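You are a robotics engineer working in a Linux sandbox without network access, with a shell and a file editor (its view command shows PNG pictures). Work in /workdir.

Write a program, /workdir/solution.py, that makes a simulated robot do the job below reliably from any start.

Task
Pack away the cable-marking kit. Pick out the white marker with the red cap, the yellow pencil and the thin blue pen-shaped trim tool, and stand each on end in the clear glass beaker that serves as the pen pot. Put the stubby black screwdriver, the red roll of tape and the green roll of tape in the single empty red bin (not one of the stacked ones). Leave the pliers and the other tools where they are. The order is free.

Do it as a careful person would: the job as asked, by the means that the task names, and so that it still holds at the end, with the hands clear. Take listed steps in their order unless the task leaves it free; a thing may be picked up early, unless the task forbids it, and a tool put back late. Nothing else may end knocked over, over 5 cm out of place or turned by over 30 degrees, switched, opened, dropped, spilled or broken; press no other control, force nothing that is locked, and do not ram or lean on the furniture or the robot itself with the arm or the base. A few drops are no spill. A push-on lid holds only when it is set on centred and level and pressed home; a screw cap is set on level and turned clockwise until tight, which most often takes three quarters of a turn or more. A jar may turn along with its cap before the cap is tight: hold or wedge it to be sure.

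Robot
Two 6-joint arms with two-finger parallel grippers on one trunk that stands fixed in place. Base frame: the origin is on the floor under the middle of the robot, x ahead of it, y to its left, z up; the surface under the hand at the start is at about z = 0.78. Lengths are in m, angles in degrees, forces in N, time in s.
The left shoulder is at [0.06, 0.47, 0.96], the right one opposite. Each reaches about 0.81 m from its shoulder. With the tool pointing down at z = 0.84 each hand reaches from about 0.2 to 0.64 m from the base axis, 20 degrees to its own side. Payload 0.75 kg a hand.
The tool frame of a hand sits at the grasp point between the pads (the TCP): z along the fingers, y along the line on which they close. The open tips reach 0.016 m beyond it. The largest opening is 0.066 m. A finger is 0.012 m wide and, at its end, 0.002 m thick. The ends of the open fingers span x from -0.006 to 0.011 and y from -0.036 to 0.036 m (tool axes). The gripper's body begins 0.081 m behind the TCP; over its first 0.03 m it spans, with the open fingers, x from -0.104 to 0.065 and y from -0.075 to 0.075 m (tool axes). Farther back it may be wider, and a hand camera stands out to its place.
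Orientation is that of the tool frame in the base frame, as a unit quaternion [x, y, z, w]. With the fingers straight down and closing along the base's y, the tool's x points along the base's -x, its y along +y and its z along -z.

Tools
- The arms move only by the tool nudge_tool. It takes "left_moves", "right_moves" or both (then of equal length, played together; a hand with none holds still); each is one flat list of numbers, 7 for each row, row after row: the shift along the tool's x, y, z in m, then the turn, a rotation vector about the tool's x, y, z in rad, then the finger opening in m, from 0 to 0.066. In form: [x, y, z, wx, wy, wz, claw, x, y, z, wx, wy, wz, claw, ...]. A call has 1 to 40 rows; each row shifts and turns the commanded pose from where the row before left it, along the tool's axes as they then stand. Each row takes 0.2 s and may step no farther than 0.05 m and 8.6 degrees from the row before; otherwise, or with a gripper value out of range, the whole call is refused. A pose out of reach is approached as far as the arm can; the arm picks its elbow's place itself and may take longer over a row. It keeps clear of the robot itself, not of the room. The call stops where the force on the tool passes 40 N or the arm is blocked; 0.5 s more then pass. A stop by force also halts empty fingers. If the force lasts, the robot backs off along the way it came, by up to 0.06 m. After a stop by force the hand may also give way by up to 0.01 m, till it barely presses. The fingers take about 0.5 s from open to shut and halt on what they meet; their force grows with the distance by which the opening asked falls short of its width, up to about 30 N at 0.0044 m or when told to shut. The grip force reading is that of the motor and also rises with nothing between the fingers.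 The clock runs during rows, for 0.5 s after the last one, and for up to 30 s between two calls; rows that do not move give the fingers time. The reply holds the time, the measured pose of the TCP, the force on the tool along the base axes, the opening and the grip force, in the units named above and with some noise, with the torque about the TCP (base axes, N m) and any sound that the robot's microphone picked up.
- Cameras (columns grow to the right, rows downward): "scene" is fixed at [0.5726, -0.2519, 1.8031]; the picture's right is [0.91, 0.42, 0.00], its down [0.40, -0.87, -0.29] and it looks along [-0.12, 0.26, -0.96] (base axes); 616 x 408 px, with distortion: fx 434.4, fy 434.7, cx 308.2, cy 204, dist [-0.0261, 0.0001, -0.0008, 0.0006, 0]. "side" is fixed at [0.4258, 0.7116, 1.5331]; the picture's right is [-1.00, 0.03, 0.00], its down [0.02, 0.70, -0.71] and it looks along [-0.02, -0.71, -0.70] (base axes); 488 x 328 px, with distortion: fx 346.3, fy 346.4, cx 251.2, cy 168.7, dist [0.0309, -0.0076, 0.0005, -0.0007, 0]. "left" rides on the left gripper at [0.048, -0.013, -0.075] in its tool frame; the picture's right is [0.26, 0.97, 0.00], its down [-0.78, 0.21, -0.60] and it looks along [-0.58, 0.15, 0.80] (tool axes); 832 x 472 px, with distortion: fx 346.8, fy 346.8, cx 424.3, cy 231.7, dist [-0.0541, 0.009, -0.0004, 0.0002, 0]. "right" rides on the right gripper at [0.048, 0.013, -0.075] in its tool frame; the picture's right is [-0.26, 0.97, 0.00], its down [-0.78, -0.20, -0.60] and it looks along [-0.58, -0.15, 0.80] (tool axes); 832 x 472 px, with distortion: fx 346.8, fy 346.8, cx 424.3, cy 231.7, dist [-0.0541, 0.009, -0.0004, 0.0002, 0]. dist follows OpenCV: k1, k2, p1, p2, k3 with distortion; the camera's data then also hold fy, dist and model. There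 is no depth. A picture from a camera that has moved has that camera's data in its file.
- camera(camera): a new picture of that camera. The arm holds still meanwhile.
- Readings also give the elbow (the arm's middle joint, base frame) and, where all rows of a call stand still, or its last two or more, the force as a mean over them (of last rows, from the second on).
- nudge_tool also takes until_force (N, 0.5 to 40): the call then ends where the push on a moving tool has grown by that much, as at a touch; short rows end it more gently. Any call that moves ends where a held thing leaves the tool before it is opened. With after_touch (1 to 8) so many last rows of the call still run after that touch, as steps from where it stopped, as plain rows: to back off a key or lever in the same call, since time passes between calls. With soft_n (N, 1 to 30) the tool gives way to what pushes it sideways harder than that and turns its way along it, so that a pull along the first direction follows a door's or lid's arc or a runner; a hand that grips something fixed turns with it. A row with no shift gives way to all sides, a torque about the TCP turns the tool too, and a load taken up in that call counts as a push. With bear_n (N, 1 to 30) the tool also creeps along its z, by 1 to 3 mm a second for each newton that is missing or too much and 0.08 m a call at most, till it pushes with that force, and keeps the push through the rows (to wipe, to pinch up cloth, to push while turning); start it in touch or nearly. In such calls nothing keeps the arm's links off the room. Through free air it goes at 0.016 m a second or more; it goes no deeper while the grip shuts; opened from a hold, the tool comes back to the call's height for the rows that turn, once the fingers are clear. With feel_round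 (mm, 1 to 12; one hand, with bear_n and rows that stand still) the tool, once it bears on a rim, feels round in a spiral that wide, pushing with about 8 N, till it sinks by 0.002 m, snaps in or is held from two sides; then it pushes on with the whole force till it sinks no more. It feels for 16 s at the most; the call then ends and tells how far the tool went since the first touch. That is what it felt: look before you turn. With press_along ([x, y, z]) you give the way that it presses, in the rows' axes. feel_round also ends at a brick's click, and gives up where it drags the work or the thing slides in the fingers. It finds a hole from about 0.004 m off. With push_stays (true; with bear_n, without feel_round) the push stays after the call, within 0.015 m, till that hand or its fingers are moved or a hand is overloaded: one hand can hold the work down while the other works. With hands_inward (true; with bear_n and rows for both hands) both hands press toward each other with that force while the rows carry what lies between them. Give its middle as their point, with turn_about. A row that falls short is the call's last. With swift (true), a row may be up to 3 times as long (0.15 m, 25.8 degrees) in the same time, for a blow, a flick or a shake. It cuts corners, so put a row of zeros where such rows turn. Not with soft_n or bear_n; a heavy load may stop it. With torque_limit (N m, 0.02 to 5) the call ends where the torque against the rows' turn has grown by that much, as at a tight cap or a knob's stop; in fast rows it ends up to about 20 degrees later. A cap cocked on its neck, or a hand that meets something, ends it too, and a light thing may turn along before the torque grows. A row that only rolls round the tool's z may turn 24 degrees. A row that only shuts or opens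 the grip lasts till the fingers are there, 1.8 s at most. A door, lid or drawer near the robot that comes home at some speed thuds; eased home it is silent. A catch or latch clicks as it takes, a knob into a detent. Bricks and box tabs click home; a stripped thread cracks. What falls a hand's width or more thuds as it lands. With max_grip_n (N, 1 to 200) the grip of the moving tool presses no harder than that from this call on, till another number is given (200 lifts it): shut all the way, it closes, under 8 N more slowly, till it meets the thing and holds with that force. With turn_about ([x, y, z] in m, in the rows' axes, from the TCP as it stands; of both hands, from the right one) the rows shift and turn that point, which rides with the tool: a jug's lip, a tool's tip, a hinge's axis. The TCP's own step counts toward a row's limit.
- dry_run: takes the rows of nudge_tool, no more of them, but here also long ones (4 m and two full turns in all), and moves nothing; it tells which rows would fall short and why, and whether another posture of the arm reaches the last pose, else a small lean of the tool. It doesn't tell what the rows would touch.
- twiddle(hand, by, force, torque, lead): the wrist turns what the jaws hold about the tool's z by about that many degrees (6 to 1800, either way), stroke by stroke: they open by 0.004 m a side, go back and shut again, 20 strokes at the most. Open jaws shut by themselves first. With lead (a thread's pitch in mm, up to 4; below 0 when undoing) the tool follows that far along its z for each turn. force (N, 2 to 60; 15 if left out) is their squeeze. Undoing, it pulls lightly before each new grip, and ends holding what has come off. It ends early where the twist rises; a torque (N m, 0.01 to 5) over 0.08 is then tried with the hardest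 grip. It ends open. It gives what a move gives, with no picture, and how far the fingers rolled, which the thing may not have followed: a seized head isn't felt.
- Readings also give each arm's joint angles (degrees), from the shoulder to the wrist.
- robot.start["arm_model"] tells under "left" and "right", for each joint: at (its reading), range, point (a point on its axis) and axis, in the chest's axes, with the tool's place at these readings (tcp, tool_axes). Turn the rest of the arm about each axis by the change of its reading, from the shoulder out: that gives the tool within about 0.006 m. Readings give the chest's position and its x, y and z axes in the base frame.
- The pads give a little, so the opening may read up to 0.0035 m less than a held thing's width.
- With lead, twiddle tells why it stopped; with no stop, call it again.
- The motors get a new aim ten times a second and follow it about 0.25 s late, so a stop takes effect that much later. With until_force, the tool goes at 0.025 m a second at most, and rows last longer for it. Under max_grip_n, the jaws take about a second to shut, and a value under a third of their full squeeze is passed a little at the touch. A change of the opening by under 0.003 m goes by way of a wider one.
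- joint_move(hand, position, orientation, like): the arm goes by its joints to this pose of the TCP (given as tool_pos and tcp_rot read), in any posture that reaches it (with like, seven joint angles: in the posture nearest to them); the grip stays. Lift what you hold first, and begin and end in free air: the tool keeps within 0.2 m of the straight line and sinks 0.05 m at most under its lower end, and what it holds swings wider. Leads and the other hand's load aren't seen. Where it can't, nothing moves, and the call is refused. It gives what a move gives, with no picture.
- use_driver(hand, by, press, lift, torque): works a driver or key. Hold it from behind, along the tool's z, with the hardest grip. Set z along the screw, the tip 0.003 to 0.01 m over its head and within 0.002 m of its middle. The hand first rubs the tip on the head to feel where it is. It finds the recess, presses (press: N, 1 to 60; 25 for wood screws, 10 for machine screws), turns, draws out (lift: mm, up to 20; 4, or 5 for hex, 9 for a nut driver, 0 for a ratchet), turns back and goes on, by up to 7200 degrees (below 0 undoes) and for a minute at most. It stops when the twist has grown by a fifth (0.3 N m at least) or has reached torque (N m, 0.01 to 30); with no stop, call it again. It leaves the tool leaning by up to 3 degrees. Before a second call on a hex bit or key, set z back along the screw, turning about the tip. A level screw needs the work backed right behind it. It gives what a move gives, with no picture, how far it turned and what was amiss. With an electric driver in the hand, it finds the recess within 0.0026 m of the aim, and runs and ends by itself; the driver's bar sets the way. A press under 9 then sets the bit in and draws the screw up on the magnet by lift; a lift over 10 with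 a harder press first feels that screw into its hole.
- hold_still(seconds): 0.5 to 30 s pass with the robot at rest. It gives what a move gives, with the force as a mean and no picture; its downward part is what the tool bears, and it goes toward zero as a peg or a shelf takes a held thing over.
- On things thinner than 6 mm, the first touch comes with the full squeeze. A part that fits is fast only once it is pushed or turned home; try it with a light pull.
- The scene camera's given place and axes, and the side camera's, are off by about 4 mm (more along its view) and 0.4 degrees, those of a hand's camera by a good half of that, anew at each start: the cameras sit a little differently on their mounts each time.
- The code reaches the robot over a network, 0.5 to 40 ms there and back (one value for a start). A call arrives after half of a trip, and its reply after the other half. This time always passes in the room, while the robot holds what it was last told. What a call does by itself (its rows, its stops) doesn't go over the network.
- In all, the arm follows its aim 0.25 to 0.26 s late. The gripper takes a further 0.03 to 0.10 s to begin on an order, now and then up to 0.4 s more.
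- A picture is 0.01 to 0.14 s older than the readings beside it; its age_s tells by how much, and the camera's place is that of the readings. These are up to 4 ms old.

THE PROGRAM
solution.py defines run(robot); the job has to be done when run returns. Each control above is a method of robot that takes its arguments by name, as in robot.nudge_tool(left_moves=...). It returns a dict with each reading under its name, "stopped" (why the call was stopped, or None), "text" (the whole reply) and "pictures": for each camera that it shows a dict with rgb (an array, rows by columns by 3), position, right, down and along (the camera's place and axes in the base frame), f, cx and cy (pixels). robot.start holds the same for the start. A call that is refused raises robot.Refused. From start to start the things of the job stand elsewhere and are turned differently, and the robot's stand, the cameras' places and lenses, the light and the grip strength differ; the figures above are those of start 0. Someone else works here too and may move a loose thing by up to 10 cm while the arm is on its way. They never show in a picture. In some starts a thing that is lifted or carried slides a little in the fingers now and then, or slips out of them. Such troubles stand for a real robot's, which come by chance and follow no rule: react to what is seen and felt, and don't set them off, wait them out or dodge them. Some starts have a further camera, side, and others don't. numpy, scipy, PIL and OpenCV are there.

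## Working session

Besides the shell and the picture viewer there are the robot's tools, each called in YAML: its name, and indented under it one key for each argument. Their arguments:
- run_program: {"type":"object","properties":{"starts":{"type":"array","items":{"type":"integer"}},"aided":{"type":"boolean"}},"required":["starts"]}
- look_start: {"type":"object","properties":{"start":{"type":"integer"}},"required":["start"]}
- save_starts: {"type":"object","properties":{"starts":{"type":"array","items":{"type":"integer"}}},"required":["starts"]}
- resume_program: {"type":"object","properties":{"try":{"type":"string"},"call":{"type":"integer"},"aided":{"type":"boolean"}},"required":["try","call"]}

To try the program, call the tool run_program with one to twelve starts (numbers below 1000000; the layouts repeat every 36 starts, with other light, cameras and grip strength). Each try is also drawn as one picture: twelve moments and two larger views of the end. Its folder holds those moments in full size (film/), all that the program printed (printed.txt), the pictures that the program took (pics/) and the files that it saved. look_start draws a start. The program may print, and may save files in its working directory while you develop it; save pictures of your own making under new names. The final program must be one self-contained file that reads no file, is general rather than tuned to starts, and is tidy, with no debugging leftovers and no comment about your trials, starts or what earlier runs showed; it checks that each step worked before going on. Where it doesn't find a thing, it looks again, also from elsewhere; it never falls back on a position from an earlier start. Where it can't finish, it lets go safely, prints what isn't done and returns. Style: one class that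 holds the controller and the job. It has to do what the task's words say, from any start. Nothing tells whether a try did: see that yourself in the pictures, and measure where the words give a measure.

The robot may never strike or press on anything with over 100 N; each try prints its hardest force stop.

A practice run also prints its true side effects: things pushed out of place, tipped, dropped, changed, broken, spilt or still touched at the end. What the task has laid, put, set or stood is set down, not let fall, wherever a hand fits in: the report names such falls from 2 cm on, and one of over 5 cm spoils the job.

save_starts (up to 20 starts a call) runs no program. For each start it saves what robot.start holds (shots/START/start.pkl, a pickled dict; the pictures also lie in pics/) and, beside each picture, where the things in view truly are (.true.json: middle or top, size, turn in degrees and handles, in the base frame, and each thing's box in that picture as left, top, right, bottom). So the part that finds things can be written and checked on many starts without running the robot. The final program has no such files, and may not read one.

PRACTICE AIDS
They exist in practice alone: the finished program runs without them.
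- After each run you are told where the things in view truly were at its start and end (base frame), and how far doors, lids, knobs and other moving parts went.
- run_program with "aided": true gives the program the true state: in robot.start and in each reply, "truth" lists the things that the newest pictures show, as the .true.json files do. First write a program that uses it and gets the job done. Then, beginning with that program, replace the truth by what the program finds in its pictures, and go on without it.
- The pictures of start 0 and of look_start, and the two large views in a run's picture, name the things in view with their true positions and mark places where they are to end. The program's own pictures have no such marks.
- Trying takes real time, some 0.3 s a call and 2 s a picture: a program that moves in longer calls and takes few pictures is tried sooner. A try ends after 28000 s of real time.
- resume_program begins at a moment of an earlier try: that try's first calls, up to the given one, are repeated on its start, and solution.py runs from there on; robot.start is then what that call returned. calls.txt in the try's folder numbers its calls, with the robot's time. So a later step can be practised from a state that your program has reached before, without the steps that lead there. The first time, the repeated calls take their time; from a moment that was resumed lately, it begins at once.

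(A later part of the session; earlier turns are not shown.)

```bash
        return spot + (BEAKER_FLOOR + gap + radius * abs(np.sin(lean))) * UP - axes @ foot, axes, cost

    outward = bearing(pot.origin - SHOULDER[side])
    seeds = [(outward + rad(swing), rad(10), -0.008, across, 0.012)
             for swing, across in product(range(-60, 61, 15), (0.0, -0.016, 0.016))]
    return Record(pose_of=pose_of, seeds=seeds, steps=(0.15, 0.1, 0.006, 0.005, 0.004), rise=0.115, goal="beaker")


def lying_pose(side, shape, hold, spot, yaw, tilt, gap):
    """Tool pose that holds a thing a gap above a spot, and how far the thing then falls."""
    axes = turn(-tilt * heading(bearing(spot - SHOULDER[side]) + np.pi / 2)) @ rot(2, yaw)
    height = gap - (shape.spheres[:, :3] @ axes[2] - shape.spheres[:, 3]).min()
    tool = axes @ hold.axes.T
    return spot + height * UP - tool @ hold.origin, tool, height - shape.rest


def bin_site(side, shape, hold, box, contents):
    """Ways to lay a held thing in the bin, on its floor or on a tape: place, yaw, tilt and gap."""
    tapes = [thing.origin for thing in contents if thing.shape.kind == "tape"]

    def pose_of(params):
        across, along, yaw, tilt, gap = params
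        spot = box.origin + box.axes @ [across, along, BIN_FLOOR]
        cost = excess(abs(across), 0.025, 0.003) + excess(abs(along + 0.005), 0.06, 0.003) + excess(0.003, gap, 0.001)
        under = [centre for centre in tapes if np.hypot(*(centre - spot)[:2]) < 0.02]
        if under:
            spot[2] = max(centre[2] for centre in under) + TAPE_HEIGHT / 2
            cost += (np.hypot(*(under[-1] - spot)[:2]) / 0.012) ** 2 + len(under) ** 2 * (shape.kind != "tape")
        elif shape.kind == "tape":
            cost += 1.5 * ramp(along, -0.048, -0.02) * (1 - 0.5 * ramp(along, 0.0, 0.025)) * (not tapes)
        tcp, axes, fall = lying_pose(side, shape, hold, spot, yaw, tilt, gap)
        return tcp, axes, cost + min((fall / 0.012) ** 2, abs(fall) / 0.006) + excess(fall, 0.035, 0.003)

    closing = bearing(box.axes[:, 1]) - bearing(hold.axes[1]) + (0 if shape.kind == "tape" else np.pi / 2)
    places = [(0.0, along) for along in (-0.05, -0.02, 0.005, 0.03)]
    places += [((centre - box.origin) @ box.axes)[:2] for centre in tapes]
    seeds = [(*place, closing + flip, rad(tilt), gap) for place, flip, (tilt, gap)
             in product(places, (0, np.pi), ((0, 0.006), (14, 0.012), (28, 0.018)))]
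    return Record(pose_of=pose_of, seeds=seeds, steps=(0.004, 0.007, 0.2, 0.1, 0.005), rise=0.095, goal="bin")


def table_site(side, shape, hold, spots, spot_cost):
    """Ways to lay a held thing on the bare table, to be picked up again: place, yaw and tilt."""
    def pose_of(params):
        spot = np.array([*params[:2], TABLE])
        tcp, axes, fall = lying_pose(side, shape, hold, spot, *params[2:], 0.001)
        return tcp, axes, spot_cost(spot) + (fall / 0.005) ** 2

    seeds = [(*spot[:2], rad(yaw), 0.0) for spot, yaw in product(spots, range(0, 360, 45))]
    return Record(pose_of=pose_of, seeds=seeds, steps=(0.01, 0.01, 0.3, 0.08), rise=0.06, goal="table")

EOF
cat > ../src/e_job.py <<'EOF'

# ---------------------------------------------------------------- the job

HOMES = {"green tape": "bin", "red tape": "bin", "screwdriver": "bin",
         "trim tool": "beaker", "pencil": "beaker", "marker": "beaker"}
MIDDLE = np.array([0.5, 0.0, TABLE])
FOUND = 0.62
JOINT_STEPS = np.array([0.065, 0.055, 0.07, 0.12, 0.1, 0.13])
ERROR_SPREAD = np.array([0.04, 0.007, 0.007, 0.06, 0.06, 0.06, 0.01, 0.01, 0.005] + [0.002] * 3 + [0.004] * 3)


class KitPacker:
    """Moves the arms, keeps track of the things and does the job."""

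    def __init__(self, robot):
        self.robot, self.reading = robot, robot.start
        self.things = {name: Record(name=name, shape=shape, place="unknown", axes=np.eye(3), origin=MIDDLE, relays=0,
                                    misses=0) for name, shape in SHAPES.items()}
        self.wood_tones = dict.fromkeys(SIDES + ("scene",), np.array([0.15, 0.2, 5.3]))
        self.reference = self.edge = self.bare = self.clutter = None
        self.arms = {}
        for side in SIDES:
            picture, (tcp, axes) = robot.start["pictures"][side], self.read_tool(side)
            self.arms[side] = Record(
                command=self.read_joints(side), direction=np.zeros(6), opening=OPEN, load=None, hold=None,
                errors=np.zeros(15), sightings=[], camera=(np.array(picture["position"]) - tcp) @ axes,
                camera_axes=np.array([picture["right"], picture["down"], picture["along"]]) @ axes)

    # ------------------------------------------------------------ where the arms are

    def read_joints(self, side):
        return rad(np.delete(self.reading[side + "_joint angles"], 2))

    def read_tool(self, side):
        return np.array(self.reading[side + "_tool_pos"]), Rotation.from_quat(self.reading[side + "_tcp_rot"]).as_matrix()

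    def joints(self, side):
        return self.read_joints(side) + self.arms[side].errors[:6]

    def tool(self, side, q=None):
        tcp, axes = links(side, self.joints(side) if q is None else q)[2:]
        return tcp + self.arms[side].errors[6:9], axes

    def solve(self, side, tcp, axes, near=None):
        return joints_for(side, tcp - self.arms[side].errors[6:9], axes, near)

    def hand(self, side, q=None):
        tcp, axes = self.tool(side, q)
        return placed(hand_spheres(side, self.arms[side].opening), axes, tcp)

    def load(self, side, q=None):
        arm, (tcp, axes) = self.arms[side], self.tool(side, q)
        if arm.load is None:
            return np.zeros((0, 4))
        return placed(arm.load.shape.spheres, axes @ arm.hold.axes, tcp + axes @ arm.hold.origin)

    def limbs(self, side):
        elbow, wrist = links(side, self.joints(side))[:2]
        line = np.vstack([np.linspace(SHOULDER[side], elbow, 10), np.linspace(elbow, wrist, 10)])
        return np.c_[line, np.full(len(line), 0.045)]

    def true_camera(self, side, sighting, errors):
        """Place and axes of a hand camera, from what the motors say and the arm's errors."""
        read_tcp, read_axes = links(side, sighting.q)[2:]
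        tcp, axes = links(side, sighting.q + errors[:6])[2:]
        position = tcp + errors[6:9] + axes @ ((sighting.position - read_tcp) @ read_axes + errors[9:12])
        return position, sighting.axes @ read_axes @ (axes @ turn(errors[12:])).T

    def calibrate(self, side):
        """Fits the arm's joint offsets and its camera's mount to the matched pictures."""
        arm = self.arms[side]
        sightings = arm.sightings[:3] + arm.sightings[3:][-9:]
        weights = []
        for sighting in sightings:
            slack = np.repeat([0.0005, 0.002] if sighting is sightings[-1] else [0.0012, 0.004], 3)
            spread = np.linalg.inv(sighting.match.information) + np.diag(slack ** 2)
            weights.append(np.linalg.cholesky(np.linalg.inv(spread)).T)

        def misfit(errors):
            rows = [errors / ERROR_SPREAD]
            for sighting, weight in zip(sightings, weights):
                position, axes = self.true_camera(side, sighting, errors)
                spin = axes.T @ sighting.match.axes
                shift = position + spin @ (sighting.pivot - sighting.match.position) - sighting.pivot
                rows.append(weight @ np.r_[shift, turn_of(spin)])
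            return np.concatenate(rows)

        arm.errors = least_squares(misfit, arm.errors, x_scale=ERROR_SPREAD, loss="soft_l1", f_scale=2.0,
                                   max_nfev=12).x

    # ------------------------------------------------------------ moving

    def rows_for(self, side, path, trim):
        """Rows that lead the soft joints along a path; with trim, the error left by the last move is taken out."""
        arm = self.arms[side]
        last = self.read_joints(side)
        bias = arm.command + joint_lag(side, last, arm.direction) - last if trim else 0.0
        tcp, axes = links(side, arm.command)[2:]
        rows = []
        for q in path:
            q = q - arm.errors[:6]
            arm.direction = np.clip(arm.direction + (q - last) / rad(0.06), -1, 1)
            command, last = q - joint_lag(side, q, arm.direction) + bias, q
            end, end_axes = links(side, command)[2:]
            parts = int(max(np.linalg.norm(end - tcp) / 0.046, np.linalg.norm(turn_of(axes.T @ end_axes)) / 0.14)) + 1
            for step in np.linspace(arm.command, command, parts + 1)[1:]:
                end, end_axes = links(side, step)[2:]
                rows.append([*((end - tcp) @ axes), *turn_of(axes.T @ end_axes), arm.opening])
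                tcp, axes = end, end_axes
            arm.command = command
        return rows

    def play(self, rows):
        """Sends rows to one or both arms."""
        count = max(map(len, rows.values()))
        for side in rows:
            rows[side] += [[0] * 6 + [self.arms[side].opening]] * (count - len(rows[side]))
        for first in range(0, count, 40):
            try:
                self.reading = self.robot.nudge_tool(
                    **{side + "_moves": [float(value) for row in rows[side][first:first + 40] for value in row]
                       for side in rows})
                stopped = self.reading["stopped"]
            except self.robot.Refused as refusal:
                stopped = str(refusal)
            if stopped:
                for side in rows:
                    self.arms[side].command, self.arms[side].direction = self.read_joints(side), np.zeros(6)
                raise Trouble(stopped)

    def follow(self, paths, trim=False):
        self.play({side: self.rows_for(side, path, trim) for side, path in paths.items()})

    def sweep(self, waypoints):
        """Joint path through waypoints that slows down at each."""
        path = []
        for start, end in zip(waypoints, waypoints[1:]):
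            count = int(np.linalg.norm((end - start) / JOINT_STEPS, 4)) + 2
            shares = np.interp(np.arange(1, count + 1), [0, 1, count - 1, count], [0, 0.5, count - 1.5, count - 1])
            path += list(start + np.outer(shares / (count - 1), end - start))
        return path

    def glide(self, side, tcp, axes, step=0.02, trim=False):
        """Moves the tool in a straight line."""
        q, (start, start_axes) = self.joints(side), self.tool(side)
        spin = turn_of(axes @ start_axes.T)
        count = int(max(np.linalg.norm(tcp - start) / step, np.linalg.norm(spin) / 0.08)) + 2
        path = []
        for share in np.interp(np.arange(1, count + 1), [0, 1, count - 1, count], [0, 0.5, count - 1.5, count - 1]):
            share /= count - 1
            q = self.solve(side, start + share * (tcp - start), turn(share * spin) @ start_axes, q)
            if q is None:
                raise Trouble("the straight way is out of reach")
            path.append(q)
        self.follow({side: path}, trim)

    def route(self, side, goal):
        """Joint path to a posture, lifted at the shoulder as far as it takes to clear everything."""
        start, obstacles = self.joints(side), self.obstacles()
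        choices = []
        for lifts in sorted(product((0, 6, 13, 22), repeat=2), key=sum):
            vias = [q - rad([0, lift, 0, 0, 0, 0]) for q, lift in zip((start, goal), lifts) if lift]
            path = self.sweep([start, *vias, goal])
            gaps = []
            for q in [start, *path]:
                spheres = np.vstack([self.hand(side, q), self.load(side, q)])
                gaps.append(min(clearance(obstacles, spheres), (spheres[:, 2] - spheres[:, 3]).min() - TABLE))
            if min(gaps) >= min(gaps[0], gaps[-1], 0.028) - 0.001:
                return path
            choices.append((min(gaps), path))
        return max(choices, key=lambda choice: choice[0])[1]

    def travel(self, side, tcp, axes):
        goal = self.solve(side, tcp, axes)
        if goal is None:
            raise Trouble("the place is out of reach")
        self.follow({side: self.route(side, goal)})

    def grip(self, side, opening):
        self.arms[side].opening = opening
        self.play({side: [[0] * 6 + [opening]] * 2})
        return self.reading[side + "_gripper_width"]

    def parking(self, side):
        return joints_for(side, np.array([0.22, -0.45 * MIRROR[side], 1.05]), pointing(0.0))

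    def park(self, sides=SIDES):
        """Takes the hands out of the scene camera's way."""
        goals = {side: self.parking(side) + self.arms[side].errors[:6] for side in sides}
        paths = {side: self.route(side, goal) for side, goal in goals.items()
                 if abs(goal - self.joints(side)).max() > rad(6)}
        if paths:
            self.follow(paths)

    def anchor(self, side, q):
        """Goes to motor angles by an absolute move, after which the commanded pose is known exactly."""
        tcp, axes = links(side, q)[2:]
        self.reading = self.robot.joint_move(hand=side, position=tcp.tolist(), like=np.insert(np.degrees(q), 2, 0).tolist(),
                                             orientation=Rotation.from_matrix(axes).as_quat().tolist())
        self.arms[side].command = self.read_joints(side) if self.reading["stopped"] else q

    # ------------------------------------------------------------ looking

    def look(self, camera):
        """Takes a picture; that of a hand is matched to the table and refines the arm's calibration."""
        picture = self.robot.camera(camera=camera)["pictures"][camera]
        position, axes = np.array(picture["position"]), np.array([picture["right"], picture["down"], picture["along"]])
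        if camera in SIDES:
            arm = self.arms[camera]
            sighting = Record(q=self.read_joints(camera), position=position, axes=axes, pivot=self.tool(camera)[0])
            position, axes = self.true_camera(camera, sighting, arm.errors)
        view = make_view(picture, position, axes, self.wood_tones[camera])
        self.wood_tones[camera] = view.wood_tone
        if camera in SIDES:
            for search in (False, True)[not arm.sightings:1 + (len(arm.sightings) < 3)]:
                sighting.match = match_grain(view, self.reference, sighting.pivot, search)
                if sighting.match:
                    arm.sightings.append(sighting)
                    self.calibrate(camera)
                    view.position, view.axes = self.true_camera(camera, sighting, arm.errors)
                    break
        for side in SIDES:
            slack = [0, 0, 0, 0.005 if side == camera else 0.015 if self.arms[side].sightings else 0.04]
            hide(view, self.hand(side) + slack)
            if side != camera:
                hide(view, self.limbs(side) + slack)
        if self.edge is not None:
            hide(view, edging(self.edge))
        return view

    def beside_bin(self, views):
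        """The views with the bin hidden in them."""
        box = self.things["bin"]
        if box.place == "unknown":
            return views
        corners = placed(box.shape.points[::5], box.axes, box.origin)
        covers = [np.uint8(silhouette(view, corners, 6) & (view.maps["red"] > 0.3)) for view in views]
        return [Record(**{**vars(view), "shown": view.shown * (1 - cv2.dilate(cover, disc(3)))})
                for view, cover in zip(views, covers)]

    def locate(self, thing, views, radius, least=FOUND):
        """Looks for a thing on the table around where it was; a vessel takes its contents along."""
        shape = thing.shape
        fit = find_lying(views if shape.kind == "bin" else self.beside_bin(views), shape, shape.features,
                         TABLE + shape.rest, thing.origin if radius < 0.3 else MIDDLE, radius)
        if fit.score < least:
            return False
        if shape.kind in ("tape", "beaker"):
            fit.axes = np.eye(3)
        for inner in self.inside(thing.name):
            spin = fit.axes @ thing.axes.T
            inner.axes, inner.origin = spin @ inner.axes, fit.origin + spin @ (inner.origin - thing.origin)
        thing.axes, thing.origin, thing.place = fit.axes, fit.origin, "table"
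        return True

    def relocate(self, thing, views):
        return self.locate(thing, views, 0.012, 0.72) or self.locate(thing, views, 0.13)

    def inside(self, vessel):
        return [thing for thing in self.things.values() if thing.place == vessel]

    def map_table(self, view):
        """Notes the bare wood, and as clutter whatever else lies on the table."""
        known = np.zeros(view.shown.shape, bool)
        for thing in self.things.values():
            if thing.place != "unknown":
                known |= silhouette(view, placed(thing.shape.points[::3], thing.axes, thing.origin), 4)
        pixels = project(view, GRID)
        shown = (sample(view.shown, pixels) > 0.5) & (GRID[..., 0] > self.edge + 0.004)
        self.bare = np.where(shown, sample(np.maximum(view.woody, known), pixels) > 0.5, self.bare)
        taken = cv2.morphologyEx(np.uint8(shown & ~self.bare), cv2.MORPH_OPEN, disc(5))[::3, ::3]
        rim, spots = taken > cv2.erode(taken, disc(3)), GRID[::3, ::3]
        self.clutter = np.vstack([spots[taken > 0] + 0.045 * UP]
                                 + [spots[rim] + height * UP for height in np.arange(0.003, 0.045, 0.006)])

    def obstacles(self, without=None):
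        bodies = [placed(thing.shape.points, thing.axes, thing.origin) for thing in self.things.values()
                  if thing.place not in ("unknown", "hand") and thing is not without]
        return cKDTree(np.vstack([self.clutter, *bodies]), balanced_tree=False, compact_nodes=False)

    def aim(self, side, target, distance, elevation):
        """Brings a hand's camera to look at a place, through the gap between the fingertips."""
        camera, other = self.arms[side].camera, SIDES[side == "left"]
        sight = unit(np.array([0.002, 0.0, 0.016]) - camera)
        obstacles, partner = self.obstacles(), np.vstack([self.hand(other), self.limbs(other)])

        def pose_of(params):
            axes = pointing(*params[:3])
            return target - axes @ (params[3] * sight + camera), axes

        def cost(params, _):
            tcp, axes = pose_of(params)
            spheres = placed(hand_spheres(side, OPEN), axes, tcp)
            apart = np.linalg.norm(spheres[::4, None, :3] - partner[::2, :3], axis=2).min()
            return (self.strain(side, [tcp], axes) + ((np.arcsin(-axes[2] @ sight) - elevation) / rad(10)) ** 2
                    + ((params[3] - distance) / 0.05) ** 2 + excess(0.14, apart, 0.015)
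                    + 3 * crowding(clearance(obstacles, spheres), 0.029) + excess(TABLE + 0.1, tcp[2], 0.01))

        outward = bearing(target - SHOULDER[side])
        seeds = [(outward + rad(swing), rad(tilt), rad(roll), distance)
                 for swing, tilt, roll in product((-30, 0, 30), (0, 20, 40), (0, -150, 150))]
        value, params = cheapest(cost, seeds, (0.2, 0.15, 0.2, 0.03))
        if value > 2 * HOPELESS:
            return []
        self.arms[side].opening = OPEN
        self.travel(side, *pose_of(params))
        return [self.look(side)]

    def survey(self):
        """Finds the table and the things, and calibrates both arms in a few postures high above them."""
        for side in SIDES:
            self.anchor(side, self.parking(side))
        scene = self.look("scene")
        self.bare, self.edge = table_top(scene)
        hide(scene, edging(self.edge))
        self.reference = grain_reference(scene)
        views = []
        postures = ([35, 2, 99, 0, 79, 0], [37, 6, 97, 0, 58, -77], [34, 12, 91, -16, 50, -119],
                    [25, 10, 90, 15, 70, 60], [20, 5, 95, 0, 75, -30])
        for posture in postures:
            sides = [side for side in SIDES if len(self.arms[side].sightings) < 3]
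            if sides:
                self.follow({side: self.sweep([self.joints(side), rad(posture)]) for side in sides})
                views += [self.look(side) for side in sides]
        for thing in self.things.values():
            self.locate(thing, [scene], 0.55) or self.locate(thing, views[2:], 0.55)
            if thing.name == "bin" and thing.place == "table":
                self.locate(thing, [scene] + views, 0.012)
        self.map_table(scene)

    def take_stock(self):
        """With the hands out of the way, brings the places of all things up to date."""
        self.park()
        scene = self.look("scene")
        for thing in self.things.values():
            if thing.place == "table" and not self.relocate(thing, [scene]):
                thing.place = "unknown"
            if thing.place == "unknown":
                self.locate(thing, [scene], 0.55)
        self.map_table(scene)

    # ------------------------------------------------------------ planning

    def strain(self, side, tcps, axes):
        """Cost of holding the tool at some places: a stretched elbow, a straight wrist or a joint's end."""
        worst, first = 0.0, None
        for tcp in tcps:
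            q = self.solve(side, tcp, axes, first)
            if q is None:
                return 100 + 100 * np.linalg.norm(tcp - HAND * axes[:, 2] - SHOULDER[side])
            first = q if first is None else first
            motor = q - self.arms[side].errors[:6]
            worst = max(worst, excess(rad(55), q[2], rad(11)) + excess(rad(18), min(abs(q[4]), abs(motor[4])), rad(7))
                        + excess(np.maximum(LOWEST_JOINTS - motor, motor - HIGHEST_JOINTS).max(), 0, rad(1))
                        + (abs(q - first)[[3, 5]].max() / rad(35)) ** 2 + 0.1 * (q[3] ** 2 + q[5] ** 2 / 2))
        return worst

    def hand_crowding(self, side, obstacles, opening, tcp, axes, shifts):
        model = hand_spheres(side, round(opening, 3))
        spheres = placed(model, axes, tcp)
        over_table = (spheres[:, 2] - spheres[:, 3])[model[:, 2] < -0.02].min() - TABLE
        return crowding(min(clearance(obstacles, spheres, shifts), over_table), 0.013)

    def grasp_cost(self, side, thing, grasp, obstacles, bound):
        cost = grasp.cost + self.strain(side, [grasp.tcp, grasp.tcp + grasp.entry + 0.055 * UP], grasp.axes)
        if cost < bound:
            cost += self.hand_crowding(side, obstacles, grasp.opening, grasp.tcp, grasp.axes,
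                                       [0 * UP, grasp.entry, grasp.entry + 0.03 * UP])
        if cost < bound and not grasp.around:
            own = cKDTree(placed(thing.shape.points[::2], thing.axes, thing.origin))
            fingers = placed(hand_spheres(side, grasp.opening), grasp.axes, grasp.tcp)
            cost += crowding(clearance(own, fingers, [0 * UP, 0.01 * UP]), 0.007)
        return cost

    def free_spots(self, thing, obstacles):
        """Bare places where a thing can wait for the arm that is nearer to its home, and their cost."""
        home = self.things[HOMES[thing.name]]
        taker = min(SIDES, key=lambda side: np.linalg.norm(home.origin - SHOULDER[side]))
        room = cv2.distanceTransform(np.uint8(self.bare), cv2.DIST_L2, 3) * CELL
        size = np.linalg.norm(thing.shape.points[:, :2], axis=1).max()

        def spot_cost(spot):
            row, column = np.clip(np.int32((spot - GRID[0, 0])[:2] / CELL), 0, np.array(room.shape) - 1)
            low, high = obstacles.query([spot, spot + 0.08 * UP])[0]
            return (excess(size + 0.012, room[row, column], 0.005) + excess(size + 0.03, low, 0.015)
                    + excess(0.1, high, 0.03) + excess(np.hypot(*(spot - SHOULDER[taker])[:2]), 0.55, 0.04))

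        spots = GRID[::14, ::14][room[::14, ::14] > size].astype(float)
        return spots, spot_cost

    def site(self, side, thing, hold, goal, obstacles):
        if goal == "beaker":
            return beaker_site(side, thing.shape, hold, self.things[goal])
        if goal == "bin":
            return bin_site(side, thing.shape, hold, self.things[goal], self.inside(goal))
        spots, spot_cost = self.free_spots(thing, obstacles)
        spots = sorted(spots, key=lambda spot: spot_cost(spot) + excess(np.hypot(*(spot - SHOULDER[side])[:2]), 0.57, 0.04))
        return table_site(side, thing.shape, hold, spots[:5], spot_cost)

    def plan_release(self, side, thing, hold, goal, obstacles, start=None):
        """The best pose in which to let go of a thing at a goal."""
        site = self.site(side, thing, hold, goal, obstacles)
        opening = min(OPEN, hold.width + (0.02 if goal == "table" else 0.009))
        lifts = np.outer(np.linspace(0, site.rise - 0.015, 7), UP)

        def cost(params, bound):
            tcp, axes, total = site.pose_of(params)
            total += excess(TABLE + 0.001, (tcp + 0.016 * axes[:, 2])[2], 0.002)
            if total < bound:
                total += self.strain(side, [tcp, tcp + site.rise * UP], axes)
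            if total < min(bound, 100):
                total += self.hand_crowding(side, obstacles, opening, tcp, axes, lifts[:3])
            if total < min(bound, 100):
                spheres = placed(thing.shape.spheres, axes @ hold.axes, tcp + axes @ hold.origin)
                total += crowding(clearance(obstacles, spheres, lifts), 0.011 if goal == "beaker" else 0.008)
            return total

        value, params = cheapest(cost, site.seeds if start is None else [start, start], site.steps)
        tcp, axes, _ = site.pose_of(params)
        return Record(cost=value, params=params, tcp=tcp, axes=axes, opening=opening, rise=site.rise, goal=goal)

    def plan_move(self, thing, goal):
        """The best arm and grasp to bring a thing to a goal."""
        obstacles = self.obstacles(thing)
        grasps = [grasp_pose(thing, option) for option in grasp_options(thing.shape)]
        families = {}
        for side, grasp in product(SIDES, sorted(grasps, key=lambda grasp: grasp.cost)):
            option = grasp.option
            key = side, option.grip, option.pitch, option.yaw * (thing.shape.kind != "tape")
            bound = families[key][0] if key in families else 2 * HOPELESS
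            cost = self.grasp_cost(side, thing, grasp, obstacles, bound) if grasp.cost < bound else bound
            if cost < bound:
                families[key] = cost, side, grasp
        best = Record(cost=np.inf)
        for side in SIDES:
            least = 0.0
            for cost, _, grasp in sorted((entry for entry in families.values() if entry[1] == side),
                                         key=lambda entry: entry[0])[:12]:
                if cost + 0.6 * least < best.cost:
                    release = self.plan_release(side, thing, grasp.hold, goal, obstacles)
                    least = min(least or np.inf, release.cost, 10.0)
                    if cost + release.cost < best.cost:
                        best = Record(cost=cost + release.cost, thing=thing, side=side, grasp=grasp, release=release)
        return best

    def plan_thing(self, thing):
        """Brings a thing home if that goes well, else first to a better place on the table."""
        plan = self.plan_move(thing, HOMES[thing.name])
        if plan.cost > POOR + 4 * thing.relays and thing.relays < 3:
            relay = self.plan_move(thing, "table")
            if relay.cost + POOR + 4 * thing.relays < plan.cost:
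                return relay
        return plan

    def next_plan(self):
        plans = []
        for name in sorted(HOMES, key=lambda name: self.things[name].misses):
            thing = self.things[name]
            if thing.place == "table" and self.things[HOMES[name]].place == "table" and thing.misses < 6:
                plans.append(self.plan_thing(thing))
                if plans[-1].cost < POOR + 3:
                    return plans[-1]
        return min((plan for plan in plans if plan.cost < 2 * HOPELESS), key=lambda plan: plan.cost, default=None)

    # ------------------------------------------------------------ steps

    def pick(self, plan):
        """Looks at the thing from just above it, grasps it and lifts it."""
        side, thing, grasp = plan.side, plan.thing, plan.grasp
        arm = self.arms[side]
        arm.opening = OPEN
        self.travel(side, grasp.tcp + grasp.entry + 0.055 * UP, grasp.axes)
        before = Record(**vars(thing))
        if not self.locate(thing, [self.look(side)], 0.012) or np.linalg.norm(thing.origin - before.origin) > 0.02:
            raise Trouble(f"the {thing.name} is not where it was")
        option = grasp.option
        if thing.shape.kind == "pen" and thing.axes[:, 0] @ before.axes[:, 0] < 0:
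            option = Record(**{**vars(option), "yaw": option.yaw + np.pi,
                               "grip": thing.shape.grips[option.grip == thing.shape.grips[0]]})
        grasp = grasp_pose(thing, option)
        arm.opening = grasp.opening
        self.glide(side, grasp.tcp + grasp.entry, grasp.axes)
        self.glide(side, grasp.tcp, grasp.axes, 0.008, trim=True)
        width = self.grip(side, 0.0)
        if not -0.0045 < width - grasp.hold.width < 0.009:
            raise Trouble(f"the fingers missed the {thing.name}")
        tcp, axes = self.tool(side)
        hold = grasp.hold
        hold.origin = hold.origin + (grasp.tcp - tcp) @ axes * [1, 0, 1]
        arm.load, arm.hold, thing.place = thing, hold, "hand"
        arm.opening = 0.0
        self.glide(side, tcp + grasp.entry + 0.055 * UP, axes, 0.015)

    def put(self, side, goal):
        """Carries the held thing over its goal, checks both, sets it down and lets go."""
        arm, other = self.arms[side], SIDES[side == "left"]
        thing = arm.load
        release = self.plan_release(side, thing, arm.hold, goal, self.obstacles())
        self.travel(side, release.tcp + release.rise * UP, release.axes)
        if goal == "beaker":
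            views = self.aim(other, self.things[goal].origin + 0.11 * UP, 0.3, rad(42))
            fit = find_held(views, thing.shape, *self.tool(side), arm.hold)
            if fit.score > FOUND:
                arm.hold.axes, arm.hold.origin = fit.axes, fit.origin
            self.relocate(self.things[goal], views + [self.look("scene")])
        elif goal == "bin":
            self.relocate(self.things[goal], [self.look(side), self.look("scene")])
        release = self.plan_release(side, thing, arm.hold, goal, self.obstacles(), release.params)
        self.glide(side, release.tcp + (release.rise - 0.008) * UP, release.axes)
        self.glide(side, release.tcp + 0.02 * UP, release.axes, 0.015, trim=True)
        self.glide(side, release.tcp, release.axes, 0.008, trim=True)
        tcp, axes = self.tool(side)
        self.grip(side, release.opening)
        thing.axes, thing.origin = axes @ arm.hold.axes, tcp + axes @ arm.hold.origin
        thing.place, arm.load = goal, None
        self.glide(side, tcp + release.rise * UP, axes, 0.015)
        if goal == "table":
            thing.relays += 1
        elif goal == "beaker":
            self.park([side])
            views = self.beside_bin([self.look(other), self.look("scene")])
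            for pen in self.inside(goal):
                fit = find_leaning(views, pen.shape, self.things[goal].origin)
                pen.axes, pen.origin = fit.axes, fit.origin
        else:
            thing.origin[2] -= (placed(thing.shape.spheres, thing.axes, thing.origin) @ [0, 0, 1, -1]).min() - TABLE
            thing.origin[2] += BIN_FLOOR + TAPE_HEIGHT * sum(
                np.hypot(*(under.origin - thing.origin)[:2]) < 0.025 for under in self.inside(goal) if under is not thing)

    def back_off(self):
        """After trouble: forgets what has been lost, lets go of a bad grip and rises."""
        for side, arm in self.arms.items():
            self.reading = self.robot.hold_still(seconds=0.5)
            if arm.load and self.reading[side + "_gripper_width"] < arm.hold.width - 0.0045:
                arm.load.place, arm.load = "unknown", None
            if arm.load is None and arm.opening == 0:
                self.grip(side, round(min(OPEN, self.reading[side + "_gripper_width"] + 0.015), 3))
            tcp, axes = self.tool(side)
            if tcp[2] < TABLE + 0.15:
                self.glide(side, tcp + 0.06 * UP, axes)

    def work(self):
        self.survey()
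        plan = None
        for _ in range(20):
            try:
                holder = next((side for side in SIDES if self.arms[side].load), None)
                if holder is None:
                    self.take_stock()
                    plan = self.next_plan()
                    if plan is None:
                        break
                    self.pick(plan)
                self.put(plan.side, plan.release.goal)
            except Trouble as trouble:
                print("trying again:", trouble)
                plan.thing.misses += 1
                self.back_off()
        for name, home in HOMES.items():
            if self.things[name].place != home:
                print(f"not done: the {name} is not in the {home}")


def run(robot):
    KitPacker(robot).work()
EOF
cat > plan1.py <<'EOF'
from load import *
np.set_printoptions(precision=1,suppress=True,linewidth=200)
class R: pass
def setup(s):
    R.start=d=pickle.load(open(f'/workdir/shots/{s}/start.pkl','rb'));K=KitPacker(R)
    import json
    T=truth_of(json.load(open(glob.glob(f'/workdir/shots/{s}/pics/*scene.true.json')[0]))['things'])
    for f in glob.glob(f'/workdir/shots/{s}/pics/*.true.json'):T={**truth_of(json.load(open(f))['things']),**T}
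    p=d['pictures']['scene'];R.camera=lambda camera:d
    v=K.look('scene');K.bare,K.edge=table_top(v);K.bare=GRID[...,0]>K.edge
    for n,(c,y) in T.items():
        t=K.things[n];t.origin=c;t.axes=rot(2,y) if t.shape.kind not in('tape','beaker') else np.eye(3);t.place='table'
    for t in K.things.values():K.locate(t,[v],.012)
    K.map_table(v);return K
if __name__=='__main__':
  for s in map(int,sys.argv[1:]):
    K=setup(s);t0=time.time();o='%2d'%s
    for i in range(10):
        p=K.next_plan()
        if p is None:break
        t,r,g=p.thing,p.release,p.grasp
        t.axes=r.axes@g.hold.axes;t.origin=r.tcp+r.axes@g.hold.origin;t.place=r.goal;z=t.origin[2]
        if r.goal=='table':t.relays+=1;t.origin[2]=TABLE+t.shape.rest;t.axes=rot(2,bearing(t.axes[:,0]));ex=''
        if r.goal=='bin':
            n=sum(np.hypot(*(u.origin-t.origin)[:2])<.02 for u in K.inside('bin') if u is not t);t.origin[2]=TABLE+BIN_FLOOR+t.shape.rest+n*TAPE_HEIGHT;t.axes=rot(2,bearing(t.axes[:,0]));ex='v%.0f^%d f%.0f'%(r.params[1]*1e3,n,(z-t.origin[2])*1e3)
        if r.goal=='beaker':
            b=K.things['beaker'].origin;ra=t.shape.spheres[0,3];f=r.params[2]*heading(r.params[0])+r.params[3]*heading(r.params[0]+np.pi/2);up=unit(.092*UP+(.033-ra)*unit(unit(heading(r.params[0]))*.02-f)-f)
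            ac=heading(bearing(up)+np.pi/2);t.axes=np.c_[up,ac,np.cross(up,ac)];t.origin=b+f+.003*UP+t.shape.half*up;ex='f%.0f'%(r.params[4]*1e3)
        o+='|%s%s>%s %.0f+%.0f w%.0f p%.0f c%.0f %s'%(t.name[:3],p.side[0].upper(),r.goal[:2],p.cost-r.cost,r.cost,g.hold.width*1e3,np.degrees(g.option.pitch),np.degrees(g.option.cant),ex)
    print(o,[n for n in HOMES if K.things[n].place!=HOMES[n]],'%.0fs'%(time.time()-t0),flush=True)
EOF
cd ..; head -c 300 shots/0/pics/*scene.true.json; echo; export OMP_NUM_THREADS=1 OPENBLAS_NUM_THREADS=1; python3 dev/plan1.py 0 1 >/tmp/a.txt 2>&1 & python3 dev/plan1.py 8 4; wait; cat /tmp/a.txt
```

```text
{"time_s": 0.0, "things": [{"name": "marker pen", "centre": [0.511, 0.299, 0.789], "size": [0.135, 0.02, 0.018], "yaw": 94.0, "tilt": 0, "foot_top_z": [0.78, 0.798], "box": [364, 103, 388, 151]}, {"name": "lab beaker", "centre": [0.47, 0.14, 0.827], "size": [0.075, 0.071, 0.095], "yaw": -11.0, "tilt
 8|greL>ta 4+0 w15 p-24 c-16 |greR>bi 0+4 w15 p0 c-8 v37^0 f15|redR>bi 1+1 w15 p-16 c-8 v40^1 f14|scrR>bi 0+6 w34 p16 c0 v40^2 f11|triL>be 1+1 w7 p-8 c-7 f5|penL>be 0+1 w7 p0 c0 f9|marL>be 0+6 w20 p0 c0 f18 [] 19s
 4|greL>bi 2+6 w15 p-16 c16 v37^0 f25|redR>bi 0+0 w15 p0 c8 v-50^0 f4|scrR>bi 0+4 w34 p0 c0 v-50^1 f13|triL>be 1+1 w7 p0 c7 f9|penL>be 0+1 w7 p0 c0 f10|marL>be 0+3 w18 p0 c0 f5 [] 21s
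 0|greL>bi 1+6 w15 p0 c8 v-50^0 f32|redR>bi 1+1 w15 p-8 c-8 v-50^1 f8|scrR>bi 1+4 w6 p0 c0 v-50^2 f4|triL>be 0+1 w7 p0 c0 f8|penL>be 0+0 w7 p8 c0 f5|marL>be 0+2 w18 p0 c0 f5 [] 20s
 1|greL>ta 3+4 w15 p-24 c-16 |greR>bi 1+0 w15 p-8 c-8 v-50^0 f4|redR>bi 0+0 w15 p0 c-8 v21^0 f4|scrR>bi 0+4 w34 p0 c0 v21^1 f13|triL>be 0+1 w7 p-8 c0 f5|penL>be 0+1 w7 p-8 c0 f7|marL>be 0+4 w18 p-8 c0 f9 [] 23s
```

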